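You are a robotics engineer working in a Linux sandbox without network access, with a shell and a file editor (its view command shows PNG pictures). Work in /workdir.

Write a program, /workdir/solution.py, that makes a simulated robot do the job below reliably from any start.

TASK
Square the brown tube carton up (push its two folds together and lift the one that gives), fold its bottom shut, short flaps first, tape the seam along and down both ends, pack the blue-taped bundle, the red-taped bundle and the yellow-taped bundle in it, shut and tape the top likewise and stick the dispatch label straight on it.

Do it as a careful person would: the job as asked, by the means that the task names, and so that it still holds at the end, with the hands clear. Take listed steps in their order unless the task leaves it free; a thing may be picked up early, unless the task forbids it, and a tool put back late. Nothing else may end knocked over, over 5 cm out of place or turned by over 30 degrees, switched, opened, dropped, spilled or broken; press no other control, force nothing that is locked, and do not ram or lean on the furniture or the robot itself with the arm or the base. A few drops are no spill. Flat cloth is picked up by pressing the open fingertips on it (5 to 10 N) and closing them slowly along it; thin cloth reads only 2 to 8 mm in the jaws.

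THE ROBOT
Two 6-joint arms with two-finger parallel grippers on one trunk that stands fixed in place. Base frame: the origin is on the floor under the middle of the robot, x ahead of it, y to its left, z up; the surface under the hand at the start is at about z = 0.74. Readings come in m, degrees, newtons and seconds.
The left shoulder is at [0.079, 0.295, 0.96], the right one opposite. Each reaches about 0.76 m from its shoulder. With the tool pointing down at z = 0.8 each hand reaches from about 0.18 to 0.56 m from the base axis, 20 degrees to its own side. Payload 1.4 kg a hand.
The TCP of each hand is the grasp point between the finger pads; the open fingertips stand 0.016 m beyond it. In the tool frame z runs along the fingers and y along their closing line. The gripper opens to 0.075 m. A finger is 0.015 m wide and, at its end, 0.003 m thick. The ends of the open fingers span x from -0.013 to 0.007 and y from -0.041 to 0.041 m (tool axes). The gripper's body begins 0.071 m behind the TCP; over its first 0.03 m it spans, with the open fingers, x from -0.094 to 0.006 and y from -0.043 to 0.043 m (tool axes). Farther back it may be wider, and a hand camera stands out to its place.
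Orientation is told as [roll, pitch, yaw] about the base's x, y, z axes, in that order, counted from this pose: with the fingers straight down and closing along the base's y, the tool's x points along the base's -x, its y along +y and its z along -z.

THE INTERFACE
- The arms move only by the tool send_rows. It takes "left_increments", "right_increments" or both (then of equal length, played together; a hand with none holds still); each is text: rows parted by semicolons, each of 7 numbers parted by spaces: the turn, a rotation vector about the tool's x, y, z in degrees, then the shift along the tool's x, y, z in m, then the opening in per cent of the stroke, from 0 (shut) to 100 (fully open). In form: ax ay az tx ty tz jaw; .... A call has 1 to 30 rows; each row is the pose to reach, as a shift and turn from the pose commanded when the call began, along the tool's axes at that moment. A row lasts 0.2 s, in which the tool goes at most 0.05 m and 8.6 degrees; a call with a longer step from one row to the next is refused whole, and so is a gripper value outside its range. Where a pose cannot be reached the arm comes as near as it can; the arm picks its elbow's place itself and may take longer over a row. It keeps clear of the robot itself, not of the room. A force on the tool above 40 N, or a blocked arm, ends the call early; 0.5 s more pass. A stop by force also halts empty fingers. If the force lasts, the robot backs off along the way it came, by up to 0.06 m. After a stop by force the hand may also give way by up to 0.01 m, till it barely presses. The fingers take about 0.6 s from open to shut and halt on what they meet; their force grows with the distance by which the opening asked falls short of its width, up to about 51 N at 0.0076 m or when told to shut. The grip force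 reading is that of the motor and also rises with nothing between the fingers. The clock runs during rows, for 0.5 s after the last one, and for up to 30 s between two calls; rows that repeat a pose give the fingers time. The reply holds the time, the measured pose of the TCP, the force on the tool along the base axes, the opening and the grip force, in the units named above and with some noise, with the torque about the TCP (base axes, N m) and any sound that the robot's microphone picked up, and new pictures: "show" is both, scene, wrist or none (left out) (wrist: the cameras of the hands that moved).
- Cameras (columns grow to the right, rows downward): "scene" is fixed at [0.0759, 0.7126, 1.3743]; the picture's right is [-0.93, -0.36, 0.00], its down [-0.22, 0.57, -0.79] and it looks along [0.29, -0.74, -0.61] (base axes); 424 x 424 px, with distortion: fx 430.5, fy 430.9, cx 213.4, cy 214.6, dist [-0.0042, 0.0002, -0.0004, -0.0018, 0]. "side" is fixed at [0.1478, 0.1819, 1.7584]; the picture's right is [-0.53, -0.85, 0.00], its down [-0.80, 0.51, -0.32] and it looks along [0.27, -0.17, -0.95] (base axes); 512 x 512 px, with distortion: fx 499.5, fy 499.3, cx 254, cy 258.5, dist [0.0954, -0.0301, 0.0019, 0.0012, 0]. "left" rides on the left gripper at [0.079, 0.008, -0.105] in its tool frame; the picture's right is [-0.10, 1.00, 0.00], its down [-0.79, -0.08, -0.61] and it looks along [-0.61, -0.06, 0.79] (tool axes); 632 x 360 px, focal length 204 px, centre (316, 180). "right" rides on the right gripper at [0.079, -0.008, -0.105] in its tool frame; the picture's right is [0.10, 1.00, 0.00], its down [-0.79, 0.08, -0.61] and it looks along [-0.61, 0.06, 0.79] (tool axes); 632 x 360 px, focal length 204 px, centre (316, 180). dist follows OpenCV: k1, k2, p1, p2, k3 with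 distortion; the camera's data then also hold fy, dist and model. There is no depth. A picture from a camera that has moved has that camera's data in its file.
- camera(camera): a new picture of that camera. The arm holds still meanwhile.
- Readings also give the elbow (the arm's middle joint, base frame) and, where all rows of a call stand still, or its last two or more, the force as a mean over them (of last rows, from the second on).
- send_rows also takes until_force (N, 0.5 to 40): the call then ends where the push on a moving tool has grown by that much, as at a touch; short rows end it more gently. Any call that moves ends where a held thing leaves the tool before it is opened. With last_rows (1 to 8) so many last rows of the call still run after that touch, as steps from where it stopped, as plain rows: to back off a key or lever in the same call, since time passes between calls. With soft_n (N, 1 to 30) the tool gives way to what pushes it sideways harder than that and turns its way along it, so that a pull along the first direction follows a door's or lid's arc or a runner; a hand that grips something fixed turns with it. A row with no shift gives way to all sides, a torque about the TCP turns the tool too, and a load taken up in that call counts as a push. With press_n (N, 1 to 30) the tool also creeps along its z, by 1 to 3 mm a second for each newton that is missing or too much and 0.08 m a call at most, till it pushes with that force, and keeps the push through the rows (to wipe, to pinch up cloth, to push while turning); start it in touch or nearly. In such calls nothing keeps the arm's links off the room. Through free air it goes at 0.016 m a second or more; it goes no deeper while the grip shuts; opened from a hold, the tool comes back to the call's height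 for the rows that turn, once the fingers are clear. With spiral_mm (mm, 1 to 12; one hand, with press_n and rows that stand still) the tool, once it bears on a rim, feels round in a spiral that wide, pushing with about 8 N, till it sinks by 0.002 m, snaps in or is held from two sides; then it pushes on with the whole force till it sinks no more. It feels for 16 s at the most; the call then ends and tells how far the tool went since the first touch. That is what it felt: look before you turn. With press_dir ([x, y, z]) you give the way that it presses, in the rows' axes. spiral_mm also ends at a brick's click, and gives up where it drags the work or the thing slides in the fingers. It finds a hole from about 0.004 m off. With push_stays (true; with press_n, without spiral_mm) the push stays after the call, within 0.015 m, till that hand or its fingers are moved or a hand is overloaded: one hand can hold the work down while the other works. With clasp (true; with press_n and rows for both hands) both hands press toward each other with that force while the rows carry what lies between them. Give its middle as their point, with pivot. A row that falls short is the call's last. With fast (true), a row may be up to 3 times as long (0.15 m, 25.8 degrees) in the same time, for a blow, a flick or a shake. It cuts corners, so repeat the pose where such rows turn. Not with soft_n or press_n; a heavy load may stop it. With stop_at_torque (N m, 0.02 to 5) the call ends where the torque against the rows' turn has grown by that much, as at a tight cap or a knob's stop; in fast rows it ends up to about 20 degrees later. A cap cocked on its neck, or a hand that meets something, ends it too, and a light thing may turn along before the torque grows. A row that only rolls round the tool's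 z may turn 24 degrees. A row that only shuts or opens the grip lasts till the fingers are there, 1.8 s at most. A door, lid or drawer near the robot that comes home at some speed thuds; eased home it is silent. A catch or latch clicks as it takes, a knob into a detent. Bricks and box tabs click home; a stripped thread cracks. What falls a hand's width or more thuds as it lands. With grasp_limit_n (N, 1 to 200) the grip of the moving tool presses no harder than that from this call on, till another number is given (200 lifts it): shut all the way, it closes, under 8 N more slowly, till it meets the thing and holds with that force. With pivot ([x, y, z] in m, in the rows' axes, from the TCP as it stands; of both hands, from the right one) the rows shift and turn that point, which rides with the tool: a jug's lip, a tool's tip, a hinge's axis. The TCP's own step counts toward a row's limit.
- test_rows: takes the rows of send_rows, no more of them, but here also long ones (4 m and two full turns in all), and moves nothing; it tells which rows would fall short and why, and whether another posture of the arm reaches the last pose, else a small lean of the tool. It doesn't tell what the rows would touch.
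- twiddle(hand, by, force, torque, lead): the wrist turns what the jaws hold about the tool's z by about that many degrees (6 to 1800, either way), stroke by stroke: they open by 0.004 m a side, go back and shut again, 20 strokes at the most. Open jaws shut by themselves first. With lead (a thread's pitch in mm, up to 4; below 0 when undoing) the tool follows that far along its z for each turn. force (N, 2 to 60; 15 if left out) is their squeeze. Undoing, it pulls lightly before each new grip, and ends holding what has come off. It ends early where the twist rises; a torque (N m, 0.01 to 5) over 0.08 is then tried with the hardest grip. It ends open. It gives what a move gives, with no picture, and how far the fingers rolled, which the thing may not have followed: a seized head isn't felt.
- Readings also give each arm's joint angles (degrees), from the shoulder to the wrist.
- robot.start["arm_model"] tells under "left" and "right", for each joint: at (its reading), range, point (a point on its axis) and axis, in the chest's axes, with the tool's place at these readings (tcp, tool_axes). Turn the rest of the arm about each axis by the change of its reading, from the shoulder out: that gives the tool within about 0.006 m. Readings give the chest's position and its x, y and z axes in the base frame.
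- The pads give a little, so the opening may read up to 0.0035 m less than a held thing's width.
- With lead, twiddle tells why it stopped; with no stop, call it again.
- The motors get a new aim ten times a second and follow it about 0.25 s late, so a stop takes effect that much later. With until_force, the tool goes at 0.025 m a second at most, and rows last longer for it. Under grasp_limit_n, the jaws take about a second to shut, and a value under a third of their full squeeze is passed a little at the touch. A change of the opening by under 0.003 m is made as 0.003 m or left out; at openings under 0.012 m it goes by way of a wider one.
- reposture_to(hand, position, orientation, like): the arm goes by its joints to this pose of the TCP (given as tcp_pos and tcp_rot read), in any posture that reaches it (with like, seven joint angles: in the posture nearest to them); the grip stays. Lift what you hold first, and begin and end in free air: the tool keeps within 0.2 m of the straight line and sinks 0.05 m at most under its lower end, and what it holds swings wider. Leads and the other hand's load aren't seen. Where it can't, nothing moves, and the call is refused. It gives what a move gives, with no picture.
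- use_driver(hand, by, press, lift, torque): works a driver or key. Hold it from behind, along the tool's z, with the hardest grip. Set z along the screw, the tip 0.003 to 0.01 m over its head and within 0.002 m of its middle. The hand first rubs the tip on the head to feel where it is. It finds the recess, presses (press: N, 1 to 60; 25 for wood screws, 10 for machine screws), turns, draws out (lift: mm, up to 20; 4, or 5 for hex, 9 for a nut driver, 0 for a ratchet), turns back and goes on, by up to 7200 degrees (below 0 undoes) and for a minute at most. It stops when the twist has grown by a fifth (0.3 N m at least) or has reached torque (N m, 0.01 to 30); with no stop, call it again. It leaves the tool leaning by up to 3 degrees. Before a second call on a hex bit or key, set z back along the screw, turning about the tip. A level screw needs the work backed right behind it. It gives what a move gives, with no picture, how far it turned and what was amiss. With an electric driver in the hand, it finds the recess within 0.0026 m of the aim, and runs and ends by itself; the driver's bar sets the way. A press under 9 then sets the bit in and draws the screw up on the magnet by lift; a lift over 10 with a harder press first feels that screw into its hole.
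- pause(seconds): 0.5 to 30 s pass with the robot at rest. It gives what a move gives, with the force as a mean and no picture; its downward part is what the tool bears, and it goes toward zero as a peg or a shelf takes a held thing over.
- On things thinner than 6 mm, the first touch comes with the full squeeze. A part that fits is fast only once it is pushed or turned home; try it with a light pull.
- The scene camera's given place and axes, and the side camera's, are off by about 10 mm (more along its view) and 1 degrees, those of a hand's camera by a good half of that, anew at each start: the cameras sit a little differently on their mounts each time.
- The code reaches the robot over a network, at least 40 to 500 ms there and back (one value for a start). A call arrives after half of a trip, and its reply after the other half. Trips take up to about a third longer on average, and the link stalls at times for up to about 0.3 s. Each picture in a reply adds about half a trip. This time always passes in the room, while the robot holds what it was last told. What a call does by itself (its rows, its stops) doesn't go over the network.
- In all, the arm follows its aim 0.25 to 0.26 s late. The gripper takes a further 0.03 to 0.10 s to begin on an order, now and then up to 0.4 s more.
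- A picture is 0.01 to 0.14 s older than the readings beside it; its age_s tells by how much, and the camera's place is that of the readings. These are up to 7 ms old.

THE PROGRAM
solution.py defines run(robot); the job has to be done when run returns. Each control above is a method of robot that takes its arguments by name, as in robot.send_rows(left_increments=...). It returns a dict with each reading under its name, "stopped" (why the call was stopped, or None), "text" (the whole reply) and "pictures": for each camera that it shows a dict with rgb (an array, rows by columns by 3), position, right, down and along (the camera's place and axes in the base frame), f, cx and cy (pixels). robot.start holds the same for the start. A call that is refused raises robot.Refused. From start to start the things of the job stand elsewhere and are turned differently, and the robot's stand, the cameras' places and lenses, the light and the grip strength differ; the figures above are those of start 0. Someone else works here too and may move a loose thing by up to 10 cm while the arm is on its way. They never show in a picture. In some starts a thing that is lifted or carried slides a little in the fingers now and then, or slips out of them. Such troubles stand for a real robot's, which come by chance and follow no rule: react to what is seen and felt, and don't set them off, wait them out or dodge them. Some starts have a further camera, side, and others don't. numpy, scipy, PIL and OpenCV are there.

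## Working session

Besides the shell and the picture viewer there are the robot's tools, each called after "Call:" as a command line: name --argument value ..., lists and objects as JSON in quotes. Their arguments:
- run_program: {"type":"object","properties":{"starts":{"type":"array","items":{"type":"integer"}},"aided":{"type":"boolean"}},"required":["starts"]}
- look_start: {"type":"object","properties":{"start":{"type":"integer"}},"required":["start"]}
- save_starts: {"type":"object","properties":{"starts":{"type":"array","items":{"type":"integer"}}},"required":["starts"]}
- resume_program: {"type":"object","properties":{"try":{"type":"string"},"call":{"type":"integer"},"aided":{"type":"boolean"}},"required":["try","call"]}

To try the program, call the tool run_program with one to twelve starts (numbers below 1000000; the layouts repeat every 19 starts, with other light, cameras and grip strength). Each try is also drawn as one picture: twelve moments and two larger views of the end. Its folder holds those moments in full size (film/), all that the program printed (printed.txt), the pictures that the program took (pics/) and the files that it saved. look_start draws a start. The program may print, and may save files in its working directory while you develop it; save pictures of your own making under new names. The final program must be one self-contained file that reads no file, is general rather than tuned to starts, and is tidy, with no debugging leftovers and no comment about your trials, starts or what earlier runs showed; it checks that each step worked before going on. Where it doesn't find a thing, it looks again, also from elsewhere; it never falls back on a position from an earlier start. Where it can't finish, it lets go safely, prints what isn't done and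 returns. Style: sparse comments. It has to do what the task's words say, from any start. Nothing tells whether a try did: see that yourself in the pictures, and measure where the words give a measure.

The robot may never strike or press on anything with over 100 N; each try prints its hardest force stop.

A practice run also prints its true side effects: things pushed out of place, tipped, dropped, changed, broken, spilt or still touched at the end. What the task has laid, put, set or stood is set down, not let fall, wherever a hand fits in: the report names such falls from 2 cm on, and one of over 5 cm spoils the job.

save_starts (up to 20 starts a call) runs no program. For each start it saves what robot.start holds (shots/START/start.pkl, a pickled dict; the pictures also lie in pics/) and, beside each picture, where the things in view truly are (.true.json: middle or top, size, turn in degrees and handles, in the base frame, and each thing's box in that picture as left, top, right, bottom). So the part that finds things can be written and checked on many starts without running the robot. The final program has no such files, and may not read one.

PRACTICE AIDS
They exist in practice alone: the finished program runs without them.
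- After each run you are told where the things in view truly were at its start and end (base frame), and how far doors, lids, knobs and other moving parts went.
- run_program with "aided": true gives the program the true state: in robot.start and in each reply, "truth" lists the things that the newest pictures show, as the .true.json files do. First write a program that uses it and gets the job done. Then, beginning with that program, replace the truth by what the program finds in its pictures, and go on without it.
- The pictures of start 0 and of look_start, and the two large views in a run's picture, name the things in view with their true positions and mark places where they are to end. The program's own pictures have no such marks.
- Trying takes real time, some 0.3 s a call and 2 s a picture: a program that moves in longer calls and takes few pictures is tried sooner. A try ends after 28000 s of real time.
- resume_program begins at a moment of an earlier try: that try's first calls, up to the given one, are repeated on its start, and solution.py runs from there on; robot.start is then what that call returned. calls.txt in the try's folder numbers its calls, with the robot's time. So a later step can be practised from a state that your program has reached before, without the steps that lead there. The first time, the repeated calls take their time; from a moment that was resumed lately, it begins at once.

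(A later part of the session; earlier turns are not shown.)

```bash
        front = np.where((along > 0) & (norm(offsets) ** 2 - along ** 2 < balls[:, 3] ** 2), along, 9).min(-1)
        for box in boxes:
            front = np.minimum(front, box.hit(self.pose.p, rays))
        front[self.paint(solids, 4) > 0] = 0
        self.front = cv2.erode(np.float32(front), np.ones((3, 3), np.uint8))

    def project(self, points, pose=None):
        pose = pose or self.pose
        local = (points - pose.p) @ pose.R
        xy = local[..., :2] / np.maximum(local[..., 2:], 0.005)
        if self.dist is not None:
            k1, k2, p1, p2, k3 = self.dist
            x, y = xy[..., 0], xy[..., 1]
            r = np.minimum(x * x + y * y, 0.7)
            grow = 1 + r * (k1 + r * (k2 + r * k3))
            xy = vec(x * grow + 2 * p1 * x * y + p2 * (r + 2 * x * x), y * grow + p1 * (r + 2 * y * y) + 2 * p2 * x * y)
        return xy * self.focal + self.centre

    def depth(self, points):
        return (points - self.pose.p) @ self.pose.R[:, 2]

    def sees(self, points):
        spots = self.project(points)
        inside = ((spots > 3) & (spots < vec(*self.size[::-1]) - 4)).all(-1) & (self.depth(points) > 0.02)
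        cells = np.where(inside[..., None], spots // 4, 0).astype(int)
        return inside & (norm(points - self.pose.p) < self.front[cells[..., 1], cells[..., 0]] + 0.01)

    def paint(self, solids, shrink=1):
        mask = np.zeros([math.ceil((n - (shrink - 1) / 2) / shrink) for n in self.size], np.uint8)
        for solid in solids:
            depth = self.depth(solid) - 0.01
            if (depth < 0).any():
                cuts = [a + (b - a) * da / (da - db) for a, da in zip(solid, depth) for b, db in zip(solid, depth) if da > 0 > db]
                solid = np.array([*solid[depth > 0], *cuts])
            if len(solid):
                spots = (self.project(solid) + 0.5) / shrink - 0.5
                cv2.fillConvexPoly(mask, cv2.convexHull(np.int32(spots * 16)), 1, shift=4)
        return mask

    def tint(self, colour):
        """For each pixel, how surely it has that colour."""
        if colour not in self.tints:
            r, g, b = np.moveaxis(cv2.GaussianBlur(self.rgb, (0, 0), 0.7), -1, 0)
            self.tints[colour] = np.float32(np.clip(TINTS[colour](r, g, b, r + g + b + 30), 0, 1))
        return self.tints[colour]


def evidence(views, colour, points):
    """For an array of points, from -1 to 1: how surely the cameras see that colour there."""
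    total = weights = 0
    for view in views:
        rays = points - view.pose.p
        weight = view.sees(points) * np.abs(rays[..., 2]) / norm(rays) ** 3
        total = total + weight * (2 * pick(view.tint(colour), view.project(points)) - 1)
        weights = weights + weight
    return total / (weights + 0.05)


CELL = 0.005
PLAN = vec(*np.meshgrid(np.arange(0, 1.0, CELL), np.arange(-0.85, 0.85, CELL), indexing="ij"), 0)


def find(views, probes, yaws, allowed=True):
    """The place on the table, and its score, where some probes (colour, x, y, z, weight) fit best."""
    pad, (rows, columns) = 80, PLAN.shape[:2]
    maps = {key: np.pad(np.float32(evidence(views, key[0], PLAN + UP * (TABLE + key[1]))), pad)
            for key in {(colour, z) for colour, _, _, z, _ in probes}}
    best = (-np.inf, None)
    for yaw in yaws:
        total = np.where(allowed, np.zeros((rows, columns), np.float32), -np.inf)
        for colour, x, y, z, weight in probes:
            i, j = np.round(rz(yaw)[:2, :2] @ (x, y) / CELL).astype(int) + pad
            total += weight * maps[colour, z][i:i + rows, j:j + columns]
        total = cv2.blur(np.maximum(total, -1000), (3, 3))
        if total.max() > best[0]:
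            best = total.max(), (*PLAN[np.unravel_index(total.argmax(), total.shape)][:2], yaw)
    return np.array(best[1]), best[0] / sum(abs(probe[4]) for probe in probes)


def outline(view, solids, step=4.0):
    """Points on the outline of some convex solids: two corners, the share between them, and the outward normal."""
    first, found = 0, []
    for solid in solids:
        spots = view.project(solid)
        if (view.depth(solid) > 0.02).all():
            hull = cv2.convexHull(np.float32(spots), returnPoints=False).ravel()
            for i, j in zip(hull, np.roll(hull, -1)):
                along = spots[j] - spots[i]
                length = math.hypot(*along)
                count = min(int(length / step + 0.6), 100)
                found += [(first + i, first + j, (k + 0.5) / count, along[1] / length, -along[0] / length) for k in range(count)]
        first += len(solid)
    found = np.array(found).reshape(-1, 5)
    if not len(found):
        return found
    points = between(np.vstack(solids), found)
    covered = pick(view.paint(solids), (view.project(points) + 2.5 * found[:, 3:])[None])[0] > 0
    return found[view.sees(points) & ~covered]


def between(corners, samples):
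    a, b = corners[samples[:, 0].astype(int)], corners[samples[:, 1].astype(int)]
    return a + samples[:, 2:3] * (b - a)


def seek(view, colour, spots, normals, reach):
    """How far along each normal the colour ends, and how clearly."""
    t = np.arange(-reach - 3, reach + 3.01, 0.5)
    profile = pick(view.tint(colour), spots[:, None] + t[:, None] * normals[:, None], np.nan)
    side = 6 if reach > 5 else 4
    step = np.nan_to_num(cv2.filter2D(profile, -1, np.float32([[1] * side + [0] + [-1] * side]) / side)[:, 6:-6])
    best = (step * (1 - 0.3 * (t[6:-6] / reach) ** 2)).argmax(1)
    shift, clear = t[6:-6][best], step[np.arange(len(best)), best]
    t = np.arange(-2.5, 2.51, 0.5)
    colours = pick(view.rgb, spots[:, None] + (shift[:, None] + t)[..., None] * normals[:, None])
    inner, outer = colours[:, :2].mean(1), colours[:, -2:].mean(1)
    share = np.einsum("ntc,nc->nt", colours - outer[:, None], inner - outer) / (((inner - outer) ** 2).sum(1)[:, None] + 1)
    return shift + 0.5 * (np.clip(share, 0, 1).sum(1) - len(t) / 2), clear


def adjust(model, start, spread, views, reaches=(16, 8, 4, 3), cameras=None):
    """Fits a model's outlines to pictures. model(values) gives (colour, solids) pairs, cameras(values) the views' poses."""
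    start, spread = np.array(start, float), np.array(spread, float)
    poses_at = lambda x: cameras(start + x * spread) if cameras else [view.pose for view in views]
    x = np.zeros(len(start))
    for reach in reaches:
        marks, tried = [], np.zeros(len(views))
        shapes = model(start + x * spread)
        for k, (view, pose) in enumerate(zip(views, poses_at(x))):
            view.pose = pose
            for n, (colour, solids) in enumerate(shapes):
                samples = outline(view, solids)
                if len(samples):
                    spots = view.project(between(np.vstack(solids), samples))
                    shift, clear = seek(view, colour, spots, samples[:, 3:], reach)
                    marks.append((k, n, samples[clear > 0.4], ((spots * samples[:, 3:]).sum(1) + shift)[clear > 0.4]))
                    tried[k] += len(samples)

        def misses(x):
            corners, poses = [np.vstack(solids) for _, solids in model(start + x * spread)], poses_at(x)
            return np.concatenate([np.zeros(0)] + [(views[k].project(between(corners[n], samples), poses[k]) * samples[:, 3:]).sum(1)
                                                   - edge for k, n, samples, edge in marks])

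        miss = misses(x)
        slope = np.column_stack([(misses(x + d) - miss) / 0.001 for d in 0.001 * np.eye(len(x))])
        change = np.zeros(len(x))
        for scale in np.geomspace(reach, max(reach / 6, 1.0), 8):
            weight = 1 / (1 + ((miss + slope @ change) / scale) ** 2) ** 2 / (3 * scale) ** 2
            normal = slope.T @ (slope * weight[:, None]) + np.eye(len(x))
            change = -np.linalg.solve(normal, slope.T @ (weight * miss) + x)
        x = x + change
    owners = np.array([k for k, _, samples, _ in marks for _ in samples], int)
    matched = np.bincount(owners[np.abs(misses(x)) < 2.5], minlength=len(views))
    return SimpleNamespace(values=start + x * spread, doubt=np.sqrt(np.diag(np.linalg.inv(normal))) * spread,
                           matched=matched.sum(), share=matched.sum() / max(tried.sum(), 1), shares=(matched + 3) / (tried + 4))


def overlap(views, colour, solids):
    """How much more of a model's silhouette lies on its colour than off it."""
    total = 0.0
    for view in views:
        shown = view.front > norm(np.vstack(solids).mean(0) - view.pose.p)
        total += ((2 * view.tint(colour)[1::4, 1::4][:len(shown), :shown.shape[1]] - 1) * shown * view.paint(solids, 4)).sum()
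    return total
E
cat > src/50_things.py <<'E'


# ---------------------------------------------------------------- the things

CARD = 0.0036
LENGTH, WIDTH, DEPTH = 0.24, 0.16, 0.101
HALF = ((LENGTH + CARD) / 2, (WIDTH + CARD) / 2)
FLAP, SLOT = 0.08, 0.004
SHUT_HEIGHT = DEPTH + CARD
OPEN, SHUT = (0, 0, 0, 0), (90, 90, 90, 90)


class Carton:
    """The frame is in the middle of one mouth: x along the seam, z out of it. Sides count round from +x; 0 and 2 are short."""

    def __init__(self, frame, flaps=OPEN, far_flaps=OPEN, corner=90.0):
        self.frame, self.flaps, self.far_flaps, self.corner = frame, flaps, far_flaps, corner

    def wall(self, k):
        """The middle of a wall's upper edge: x outward, y along the edge."""
        slant = vec(cos(self.corner), sin(self.corner), 0)
        middle, facing = (vec(LENGTH / 2, 0, 0), self.corner - 90) if k % 2 == 0 else (WIDTH / 2 * slant, 90)
        return self.frame @ (Pose(R=rz(180 * (k // 2))) @ Pose(middle, rz(facing)).along(CARD / 2))

    def flap(self, k, angle):
        """A flap's axes: x out of its outer face, z from its hinge to its edge."""
        return self.wall(k).along(z=-CARD * (k % 2 == 0)).turned(ry(-np.asarray(angle)))

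    def panels(self):
        for k in range(4):
            half = (WIDTH, LENGTH)[k % 2] / 2
            far = self.wall(k).along(z=-DEPTH + CARD * (k % 2 == 0)).turned(rx(180) @ ry(-self.far_flaps[k]))
            yield self.wall(k), (-CARD / 2, -half, -DEPTH), (CARD / 2, half, 0)
            for pose in (self.flap(k, self.flaps[k]), far):
                yield pose, (-CARD / 2, SLOT - half, 0), (CARD / 2, half - SLOT, FLAP)

    def shapes(self):
        return [("card", [slab(*panel) for panel in self.panels()])]

    def boxes(self):
        """Each wall with the flap that goes on from it at the far end, and the near flaps."""
        reach = DEPTH + FLAP * (self.far_flaps == OPEN)
        halves = [(WIDTH, LENGTH)[k % 2] / 2 for k in range(4)]
        return [Box(self.wall(k), (-CARD / 2, -half, -reach), (CARD / 2, half, 0)) for k, half in enumerate(halves)] + [
            Box(self.flap(k, self.flaps[k]), (-CARD / 2, SLOT - half, 0), (CARD / 2, half - SLOT, FLAP)) for k, half in enumerate(halves)]

    def bulk(self, above=0.0):
        reach = DEPTH + (FLAP if self.far_flaps == OPEN else CARD / 2)
        return Box(self.frame, (-HALF[0] - CARD / 2, -HALF[1] - CARD / 2, -reach), (HALF[0] + CARD / 2, HALF[1] + CARD / 2, above))


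def lying(base, corner):
    """The tube on its side. base is under the middle of the wall that it lies on: x to the rising fold, y to its top end."""
    return Carton(base @ Pose(vec(WIDTH / 2 * cos(corner), -DEPTH / 2, CARD + WIDTH / 2 * sin(corner)), rx(90)), corner=corner)


def row(colour, z, xs, ys, weight=1.0):
    return [(colour, x, y, z, weight) for x in np.atleast_1d(xs) for y in np.atleast_1d(ys)]


def ring(colour, z, x, y, radius, count):
    return [(colour, x + radius * cos(a), y + radius * sin(a), z, 1.0) for a in np.arange(count) * 360 / count]


FLAT = SimpleNamespace(
    name="carton", yaws=np.arange(-165, -14, 3), least=0.45,
    probes=row("card", 0.008, np.linspace(-0.105, 0.265, 7), (-0.112, 0, 0.112)) + row("card", 0.008, (-0.105, 0.265), (-0.055, 0.055))
    + row("card", 0.008, np.linspace(-0.1, 0.26, 6), (-0.15, 0.15), -1) + row("card", 0.008, (-0.14, 0.3), (-0.1, -0.03, 0.03, 0.1), -1),
    shapes=lambda at: lying(at, 2).shapes(),
    boxes=lambda at: [Box(at, (-0.124, -0.131, 0), (0.284, 0.131, 0.013))])

BAND, BUNDLE_HALF = 0.06, vec(0.11, 0.019, 0.0175)


def bundle(colour):
    return SimpleNamespace(
        name=colour + " bundle", yaws=np.arange(-90, 90, 5), least=0.45,
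        probes=row(colour, 0.025, (-BAND - 0.005, -BAND + 0.005, BAND - 0.005, BAND + 0.005), (-0.006, 0.006))
        + row(colour, 0.025, (-0.1, -0.02, 0.02, 0.1), 0, -1),
        shapes=lambda at: [(colour, [drum(at @ Pose((x, 0, 0.0175), ry(90)), 0.0188, -0.0125, 0.0125, 12) for x in (-BAND, BAND)])],
        boxes=lambda at: [Box(at.along(z=BUNDLE_HALF[2]), -BUNDLE_HALF, BUNDLE_HALF)])


BUNDLES = [bundle(colour) for colour in ("blue", "red", "yellow")]

# The tape gun lies on its side, its nose toward +x.
ROLL, ROLLER, GUN_MIDDLE = vec(0.03, 0.005, 0), vec(0.145, -0.046, 0), 0.029
GUN = SimpleNamespace(
    name="tape gun", yaws=np.arange(-180, 180, 5), least=0.4,
    probes=ring("orange", 0.053, *ROLL[:2], 0.048, 8) + ring("blue", 0.053, *ROLL[:2], 0.024, 4)
    + row("blue", 0.035, np.linspace(-0.14, -0.05, 6), -0.017) + row("blue", 0.035, (-0.12, -0.07), (-0.055, 0.02), -1),
    shapes=lambda at: [("orange", [drum(at.along(*ROLL), 0.0575, 0.005, 0.053)]),
                       ("blue", [drum(at.along(*ROLL), 0.037, 0.05, 0.054)]),
                       ("blue", [slab(at, (-0.1535, -0.028, 0.012), (-0.03, -0.006, 0.046))])],
    boxes=lambda at: [Box(at, (-0.155, -0.03, 0), (-0.03, -0.004, 0.048)), Box(at, (-0.035, -0.055, 0), (0.09, 0.064, 0.058)),
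                      Box(at, (0.09, -0.063, 0), (0.157, -0.01, 0.056))])

# The label lies on its feeder and overhangs it toward -x.
LABEL_HALF, LABEL_HEIGHT = (0.057, 0.038), 0.0752
LABEL = SimpleNamespace(
    name="label", yaws=np.arange(-60, 91, 5), least=0.35,
    probes=row("white", LABEL_HEIGHT, (-0.048, -0.015, 0.015, 0.048), (-0.03, 0.03))
    + row("white", LABEL_HEIGHT, (-0.04, 0, 0.04), (-0.05, 0.05), -1) + row("white", LABEL_HEIGHT, (-0.07, 0.07), (-0.02, 0.02), -1),
    shapes=lambda at: [("white", [slab(at, (-LABEL_HALF[0], -LABEL_HALF[1], LABEL_HEIGHT), (*LABEL_HALF, LABEL_HEIGHT + 0.0001))])],
    boxes=lambda at: [Box(at, (-0.036, -0.06, 0), (0.086, 0.06, 0.076)), Box(at, (-0.057, -0.038, 0.072), (0, 0.038, 0.078))])

# The leaflet leans back toward +x from the middle of its foot.
LEANING = 27.0
LEAFLET = SimpleNamespace(
    name="leaflet", yaws=np.arange(-30, 76, 3), least=0.3,
    probes=[probe for z in (0.02, 0.12, 0.24) for x in [z * sin(LEANING) / cos(LEANING)] for probe in
            row("white", z, x, np.linspace(-0.195, 0.195, 7)) + row("white", z, x, (-0.235, 0.235), -1)]
    + row("white", 0.02, -0.035, np.linspace(-0.195, 0.195, 7), -1),
    shapes=lambda at: [("white", [slab(at.turned(ry(LEANING)), (0, -0.21, 0), (0.0001, 0.21, 0.297))])],
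    boxes=lambda at: [Box(at.turned(ry(LEANING)), (0, -0.21, -0.05), (0.25, 0.21, 0.297))])
E
cat > src/60_looking.py <<'E'


# ---------------------------------------------------------------- looking

NEAR_ZONE = [Box(Pose(), (-1, -1, 0), (2, 1, 0.86)), Box(Pose(), (0.49, -1, 0), (2, 1, 2)),
             Box(Pose(), (-1, 0.5, 0), (2, 1, 2)), Box(Pose(), (-1, -1, 0), (2, -0.56, 2))]
OFFSET_SPREAD = vec(1, 1, 1, 3, 3, 3)
MOUNT_SPREAD, STAND_SPREAD = vec(0.004, 0.004, 0.004, 0.6, 0.6, 0.6), vec(0.008, 0.008, 0.015, 1, 1, 1)


class Eyes(Arms):
    def __init__(self, robot):
        super().__init__(robot)
        self.cameras = list(robot.start["pictures"])
        self.fixed = [camera for camera in self.cameras if camera not in HANDS]
        self.fix = {camera: np.zeros(6) for camera in self.cameras}
        self.gain = {camera: np.ones(3) for camera in self.cameras}
        self.first_views = [self.view(camera, picture) for camera, picture in robot.start["pictures"].items()]
        self.mount = {view.camera: view.mount for view in self.first_views}
        self.at = {}

    def view(self, camera, picture):
        view = View(camera, picture, {hand: self.reading(hand) for hand in HANDS}, {hand: self.width(hand) for hand in HANDS})
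        return self.develop(view)

    def develop(self, view):
        balls, solids = [], []
        view.pose = view.given @ nudge(self.fix[view.camera])
        for hand in HANDS:
            q = self.true_joints(hand, view.readings[hand])
            arm = Stance(hand, q, 100 * view.widths[hand] / STROKE)
            balls.append(np.column_stack([arm.centres, arm.radii])[GRIPPER + 2 if hand == view.camera else 0:])
            if hand == view.camera:
                view.pose = tool_at(hand, q) @ view.mount @ nudge(self.fix[hand])
                solids = [view.pose @ (view.mount.inv() @ solid) for solid in gripper_solids(view.widths[hand])]
        view.develop(self.gain[view.camera], np.vstack(balls), TRUNK, solids)
        return view

    def shoot(self, *cameras):
        views = []
        for camera in cameras:
            reply = self.robot.camera(camera=camera)
            self.reply = {**self.reply, **reply}
            views.append(self.view(camera, reply["pictures"][camera]))
        return views

    def eye_pose(self, hand, target, bearing, slope, distance, roll, above=17.0):
        """The tool's pose from which its camera sees the target clear of the fingers."""
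        R = aim(bearing, 90 - slope, roll + 90) @ rx(-above)
        return Pose(target - distance * vec(cos(slope) * cos(bearing), cos(slope) * sin(bearing), -sin(slope)), R) @ self.mount[hand].inv()

    def peer(self, hand, target, bearing=None, slope=(35, 60, 89), distance=(0.2, 0.27, 0.5), avoid=()):
        """Takes the hand where its camera sees the target well."""
        here, other = self.true_joints(hand, self.told[hand]), self.stance(OTHER[hand])
        ahead = heading(target - ROOT[hand])

        def score(c):
            arm = self.stance(hand, self.eye_pose(hand, target, c.bearing, c.slope, c.distance, c.roll), self.jaw[hand], self.held[hand])
            room = np.minimum(self.ease(arm, other, avoid=[TABLE_TOP, *avoid]), 45)
            return room - 0.004 * norm((arm.q - here) * SWEEP)

        c = search(score, 35, bearing=bearing or (ahead - 120, ahead, ahead + 120, 1), slope=slope, distance=distance, roll=(-180, 0, 180, 0))
        if c.ease < 8:
            return False
        self.go(hand, self.eye_pose(hand, target, c.bearing, c.slope, c.distance, c.roll))
        return True

    def note(self, thing, values):
        self.at[thing.name] = spot(*values[:3])
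        self.boxes[thing.name] = thing.boxes(self.at[thing.name])

    def spy(self, thing, views, near=None):
        """The thing's place on the table as these views show it, or None."""
        allowed = True if near is None else norm((PLAN - near)[..., :2]) < 0.16
        values, score = find(views, thing.probes, thing.yaws, allowed)
        if score < thing.least:
            return None
        fit = adjust(lambda v: thing.shapes(spot(*v)), values, (0.02, 0.02, 6), views, (8, 4, 3))
        return fit.values if fit.matched > 12 else values

    def sweep(self):
        """Views of the table all round, from close to the robot."""
        for bearing in (0, 40, -40):
            for hand in HANDS:
                target = ROOT[hand] * vec(1, 0.7, 0) + vec(0.45 * cos(bearing), 0.45 * sin(bearing), TABLE)
                if self.peer(hand, target, slope=(35, 50, 80), distance=(0.3, 0.45, 0.6), avoid=NEAR_ZONE):
                    yield self.shoot(hand, *self.fixed)

    # ------------------------------------------------------------ calibration

    def telling_poses(self, hand, target, count):
        """Postures that look at the target and differ enough to tell each joint's offset from the camera's own."""
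        rng = np.random.default_rng(2)
        draws = rng.uniform((-180, 40, 0.22, -180), (180, 88, 0.5, 180), (12000, 4))
        arm = self.stance(hand, self.eye_pose(hand, target, *draws.T), self.jaw[hand])
        q = arm.q[self.ease(arm, self.stance(OTHER[hand]), avoid=NEAR_ZONE) > 15]
        tool, points, axes = forward(hand, q)
        eye = tool @ self.mount[hand]
        shifts = np.radians(np.cross(axes, eye.p[:, None] - points)) @ eye.R / 0.002
        effects = np.concatenate([shifts, axes @ eye.R / 0.4], -1) * OFFSET_SPREAD[:, None]
        effects = np.concatenate([effects, np.tile(np.diag(MOUNT_SPREAD / vec(*[0.002] * 3, *[0.4] * 3)), (len(q), 1, 1))], 1)
        known, chosen = np.eye(12), []
        for _ in range(min(count, len(q))):
            best = np.linalg.slogdet(known + effects @ flip(effects))[1].argmax()
            known = known + effects[best] @ effects[best].T
            chosen.append(q[best])
        here = self.true_joints(hand, self.told[hand])
        while chosen:
            here = chosen.pop(np.argmin([norm((q - here) * SWEEP) for q in chosen]))
            yield tool_at(hand, here)

    def tune(self, views, things, reaches):
        """Fits the joints' offsets, the cameras' places and the things' places to the views, all at once."""
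        places = np.ravel([(*self.at[thing.name].p[:2], self.at[thing.name].yaw) for thing in things])
        begun = np.concatenate([*self.offset.values(), *self.fix.values(), places])
        spread = np.concatenate([OFFSET_SPREAD] * 2 + [MOUNT_SPREAD if camera in HANDS else STAND_SPREAD for camera in self.cameras]
                                + [(0.03, 0.03, 6)] * len(things))
        count = 12 + 6 * len(self.cameras)
        joints = [self.true_joints(v.camera, v.readings[v.camera]) - self.offset[v.camera] if v.mount else None for v in views]

        def cameras(values):
            parts = values[:count].reshape(-1, 6)
            offset, fix = dict(zip(HANDS, parts)), {camera: nudge(part) for camera, part in zip(self.cameras, parts[2:])}
            return [(tool_at(v.camera, q + offset[v.camera]) @ v.mount if v.mount else v.given) @ fix[v.camera] for v, q in zip(views, joints)]

        def model(values):
            return [shape for thing, place in zip(things, values[count:].reshape(-1, 3)) for shape in thing.shapes(spot(*place))]

        fit = adjust(model, begun, spread, views, reaches, cameras, usual=np.append(np.zeros(count), places))
        parts = fit.values[:count].reshape(-1, 6)
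        self.offset, self.fix = dict(zip(HANDS, parts)), dict(zip(self.cameras, parts[2:]))
        for thing, place in zip(things, fit.values[count:].reshape(-1, 3)):
            self.note(thing, place)
        for view in views:
            self.develop(view)
        return fit

    def balance(self, views):
        """Scales each camera's colours so that the carton has its usual colour."""
        points = self.at["carton"] @ vec(*np.meshgrid(np.linspace(-0.08, 0.24, 9), np.linspace(-0.09, 0.09, 6)), 0.009)
        for camera in self.cameras:
            colours = np.vstack([np.zeros((0, 3))] + [pick(v.raw, v.project(points))[v.sees(points)] for v in views if v.camera == camera])
            if len(colours) > 15:
                self.gain[camera] = CARD_COLOUR / np.median(colours, 0)
        for view in views:
            self.develop(view)

    def calibrate(self):
        """The flat carton serves as the target: its outline from many postures tells where the hands truly are."""
        views, sweep = self.first_views, self.sweep()
        for _ in range(4):
            place, score = find(views, FLAT.probes, FLAT.yaws)
            while score < 0.3:
                views = next(sweep, None)
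                if views is None:
                    raise Trouble("the carton is nowhere to be seen")
                place, score = find(views, FLAT.probes, FLAT.yaws)
            self.note(FLAT, place)
            views = []
            for hand in HANDS:
                side = np.sign(ROOT[OTHER[hand]][1])
                self.go(OTHER[hand], Pose((0.27, 0.4 * side, 1.0), aim(15 * side, 10)))
                views += self.shoot(*self.fixed)
                for pose in self.telling_poses(hand, self.at["carton"] @ vec(0.08, 0, 0), 9):
                    self.go(hand, pose)
                    views += self.shoot(hand)
            views += self.shoot(*self.fixed)
            self.note(FLAT, find(views, FLAT.probes, FLAT.yaws)[0])
            self.tune(views, [FLAT], (32, 20, 10))
            self.balance(views)
            fit = self.tune(views, [FLAT], (10, 5, 3))
            if (fit.shares > 0.5).mean() > 0.85:
                return views
            views = views[-6:]
        raise Trouble("the cameras' pictures of the carton do not agree")

    def survey(self):
        self.boxes["near zone"] = NEAR_ZONE
        views, sweep = self.calibrate(), self.sweep()
        things = [*BUNDLES, GUN, LABEL, LEAFLET]
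        while True:
            for thing in things:
                place = None if thing.name in self.at else self.spy(thing, views)
                if place is not None:
                    self.note(thing, place)
            missing = [thing.name for thing in things if thing.name not in self.at]
            more = next(sweep, None) if missing else None
            if more is None:
                break
            views += more
        if set(missing) - {"leaflet"}:
            raise Trouble("not found: " + ", ".join(missing))
        del self.boxes["near zone"]
        return views
E
python3 - <<'E'
s=open('/workdir/src/40_sight.py').read()
s=s.replace("reaches=(16, 8, 4, 3), cameras=None):","reaches=(16, 8, 4, 3), cameras=None, usual=None):")
s=s.replace("""    start, spread = np.array(start, float), np.array(spread, float)
    poses_at = lambda x: cameras(start + x * spread) if cameras else [view.pose for view in views]
    x = np.zeros(len(start))
""","""    spread = np.array(spread, float)
    start, x = (np.array(start, float), np.zeros(len(start))) if usual is None else (usual, (start - usual) / spread)
    poses_at = lambda x: cameras(start + x * spread) if cameras else [view.pose for view in views]
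""")
open('/workdir/src/40_sight.py','w').write(s)
E
mkdir -p dev; cat > dev/dev.py <<'E'


# ======================= development aids
import pickle, time, sys, zlib, base64
np.set_printoptions(precision=3, suppress=True, linewidth=200)
TRUTH = {}
STD = ("time_s", "left_", "right_", "chest ", "left joints allow", "right joints allow", "stops so far", "taken")
class Spy:
    def __init__(self, robot, n=0):
        self.r = robot; self.start = robot.start; self.Refused = robot.Refused; self.n = n; self.t = 0; self.eat(robot.start)
    def eat(self, r):
        t = r.get("truth") or []
        if isinstance(t, dict): t = t.get("things", t)
        for x in t: TRUTH[x["name"]] = dict(x, n=self.n)
        self.t = r.get("time_s", self.t)
    def __getattr__(self, name):
        f = getattr(self.r, name)
        def g(**kw):
            self.n += 1
            try: r = f(**kw)
            except self.Refused as e: log("   <%d %s> REFUSED %s" % (self.n, name, e)); raise
            self.eat(r)
            extra = [l for l in r["text"].split("\n") if l and not l.startswith(STD)]
            if extra: log("   <%d %s> %s" % (self.n, name, " | ".join(extra)[:300]))
            return r
        return g
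def log(*a):
    with open("log.txt", "a") as f: print(*a, file=f)
def show(P):
    return "(%.4f %.4f %.4f|%.1f)" % (*P.p, P.yaw)
def state_of(job):
    return {k: v for k, v in job.__dict__.items() if k not in ("robot", "reply", "first_views", "views")}
def plain(views):
    return [{k: v for k, v in view.__dict__.items() if k not in ("rgb", "tints", "front")} for view in views]
def pack(o):
    if isinstance(o, (Pose, Box)) or type(o).__name__ in ("Carton",): return ("@", type(o).__name__, pack(o.__dict__))
    if isinstance(o, dict): return {k: pack(v) for k, v in o.items()}
    if isinstance(o, list): return [pack(v) for v in o]
    return o
def unpack(o):
    if isinstance(o, tuple) and len(o) == 3 and isinstance(o[0], str) and o[0] == "@":
        x = object.__new__(globals()[o[1]]); x.__dict__.update(unpack(o[2])); return x
    if isinstance(o, dict): return {k: unpack(v) for k, v in o.items()}
    if isinstance(o, list): return [unpack(v) for v in o]
    return o
def save(name, o): pickle.dump(pack(o), open(name, "wb"))
def load(name): return unpack(pickle.load(open(name, "rb")))
E
cat > dev/survey.py <<'E'
def run(robot):
    robot = Spy(robot); job = Eyes(robot); allv = []
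    shoot = job.shoot
    def shoot2(*c):
        v = shoot(*c); allv.extend(v); return v
    job.shoot = shoot2
    t = time.process_time()
    try: job.survey()
    except Trouble as e: print("TROUBLE", e)
    finally:
        del job.shoot
        save("survey.pkl", dict(state=state_of(job), views=plain(allv), first=plain(job.first_views), truth=TRUTH, start={k: v for k, v in robot.start.items()}))
    print(len(allv), robot.n, robot.t, time.process_time() - t)
E
cat > mk.sh <<'E'
#!/bin/bash
cd /workdir; cat src/*.py "$@" > solution.py; python3 -m py_compile solution.py
E
cat > lib.py <<'E'
import glob as _g
for _f in sorted(_g.glob('/workdir/src/*.py'))+['/workdir/dev/dev.py']: exec(compile(open(_f).read(),_f,'exec'))
class Fake:
    class Refused(Exception): pass
    def __init__(self,start): self.start=start
def start_of(n): return pickle.load(open('/workdir/shots/%d/start.pkl'%n,'rb'))
def draw(v,shapes,name='',dim=True):
    im=np.uint8(np.clip(v.rgb[...,::-1],0,255)).copy()
    if dim:
        m=cv2.resize(np.uint8(v.front<3),None,fx=4,fy=4,interpolation=cv2.INTER_NEAREST)[:im.shape[0],:im.shape[1]]
        im[:m.shape[0],:m.shape[1]][(m-cv2.erode(m,np.ones((3,3),np.uint8)))>0]=(255,0,255)
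    for col,sol in shapes:
        s=outline(v,sol)
        if len(s):
            for p in v.project(between(np.vstack(sol),s)): cv2.circle(im,tuple(np.round(p).astype(int)),1,(0,255,0),-1)
    cv2.putText(im,name,(5,15),0,0.5,(0,255,255)); return im
def sheet(ims,cols,out='/workdir/v/m.png',scale=1):
    H=max(i.shape[0] for i in ims); W=max(i.shape[1] for i in ims); ims=[np.pad(i,((0,H-i.shape[0]),(0,W-i.shape[1]),(0,0))) for i in ims]
    ims+=[ims[0]*0]*(-len(ims)%cols); cv2.imwrite(out,cv2.resize(np.vstack([np.hstack(ims[i:i+cols]) for i in range(0,len(ims),cols)]),None,fx=scale,fy=scale,interpolation=cv2.INTER_AREA))
E
cat > t.py <<'E'
from lib import *
from lay import layout
ims=[]
for n in list(range(19))+list(range(119,138)):
    t=time.time(); job=Eyes(Fake(start_of(n))); place,score=find(job.first_views,FLAT.probes,FLAT.yaws); c=list(layout(n%19)['brown tube carton'].values())[0]
    job.note(FLAT,place); k=[len(list(job.telling_poses(h,job.at['carton']@vec(0.08,0,0),9))) for h in HANDS] if n<19 else ''
    print(n,'%.2f'%score,((place-[*c['centre'][:2],c['yaw']])*[1000,1000,1]).round(),k,'%.1f'%(time.time()-t),end=' | ' if n%3 else '\n')
    if n in (3,9): ims+=[draw(v,FLAT.shapes(spot(*place))) for v in job.first_views[:3]]
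sheet(ims,3,scale=0.8)
E
python3 t.py
```

```text
Traceback (most recent call last):
  File "/workdir/t.py", line 6, in <module>
    job.note(FLAT,place); k=[len(list(job.telling_poses(h,job.at['carton']@vec(0.08,0,0),9))) for h in HANDS] if n<19 else ''
                                 ~~~~^^^^^^^^^^^^^^^^^^^^^^^^^^^^^^^^^^^^^^^^^^^^^^^^^^^^^^^
  File "/workdir/src/60_looking.py", line 95, in telling_poses
    arm = self.stance(hand, self.eye_pose(hand, target, *draws.T), self.jaw[hand])
                            ~~~~~~~~~~~~~^^^^^^^^^^^^^^^^^^^^^^^^
  File "/workdir/src/60_looking.py", line 50, in eye_pose
    return Pose(target - distance * vec(cos(slope) * cos(bearing), cos(slope) * sin(bearing), -sin(slope)), R) @ self.mount[hand].inv()
                         ~~~~~~~~~^~~~~~~~~~~~~~~~~~~~~~~~~~~~~~~~~~~~~~~~~~~~~~~~~~~~~~~~~~~~~~~~~~~~~~~~
ValueError: operands could not be broadcast together with shapes (12000,) (12000,3) 
```

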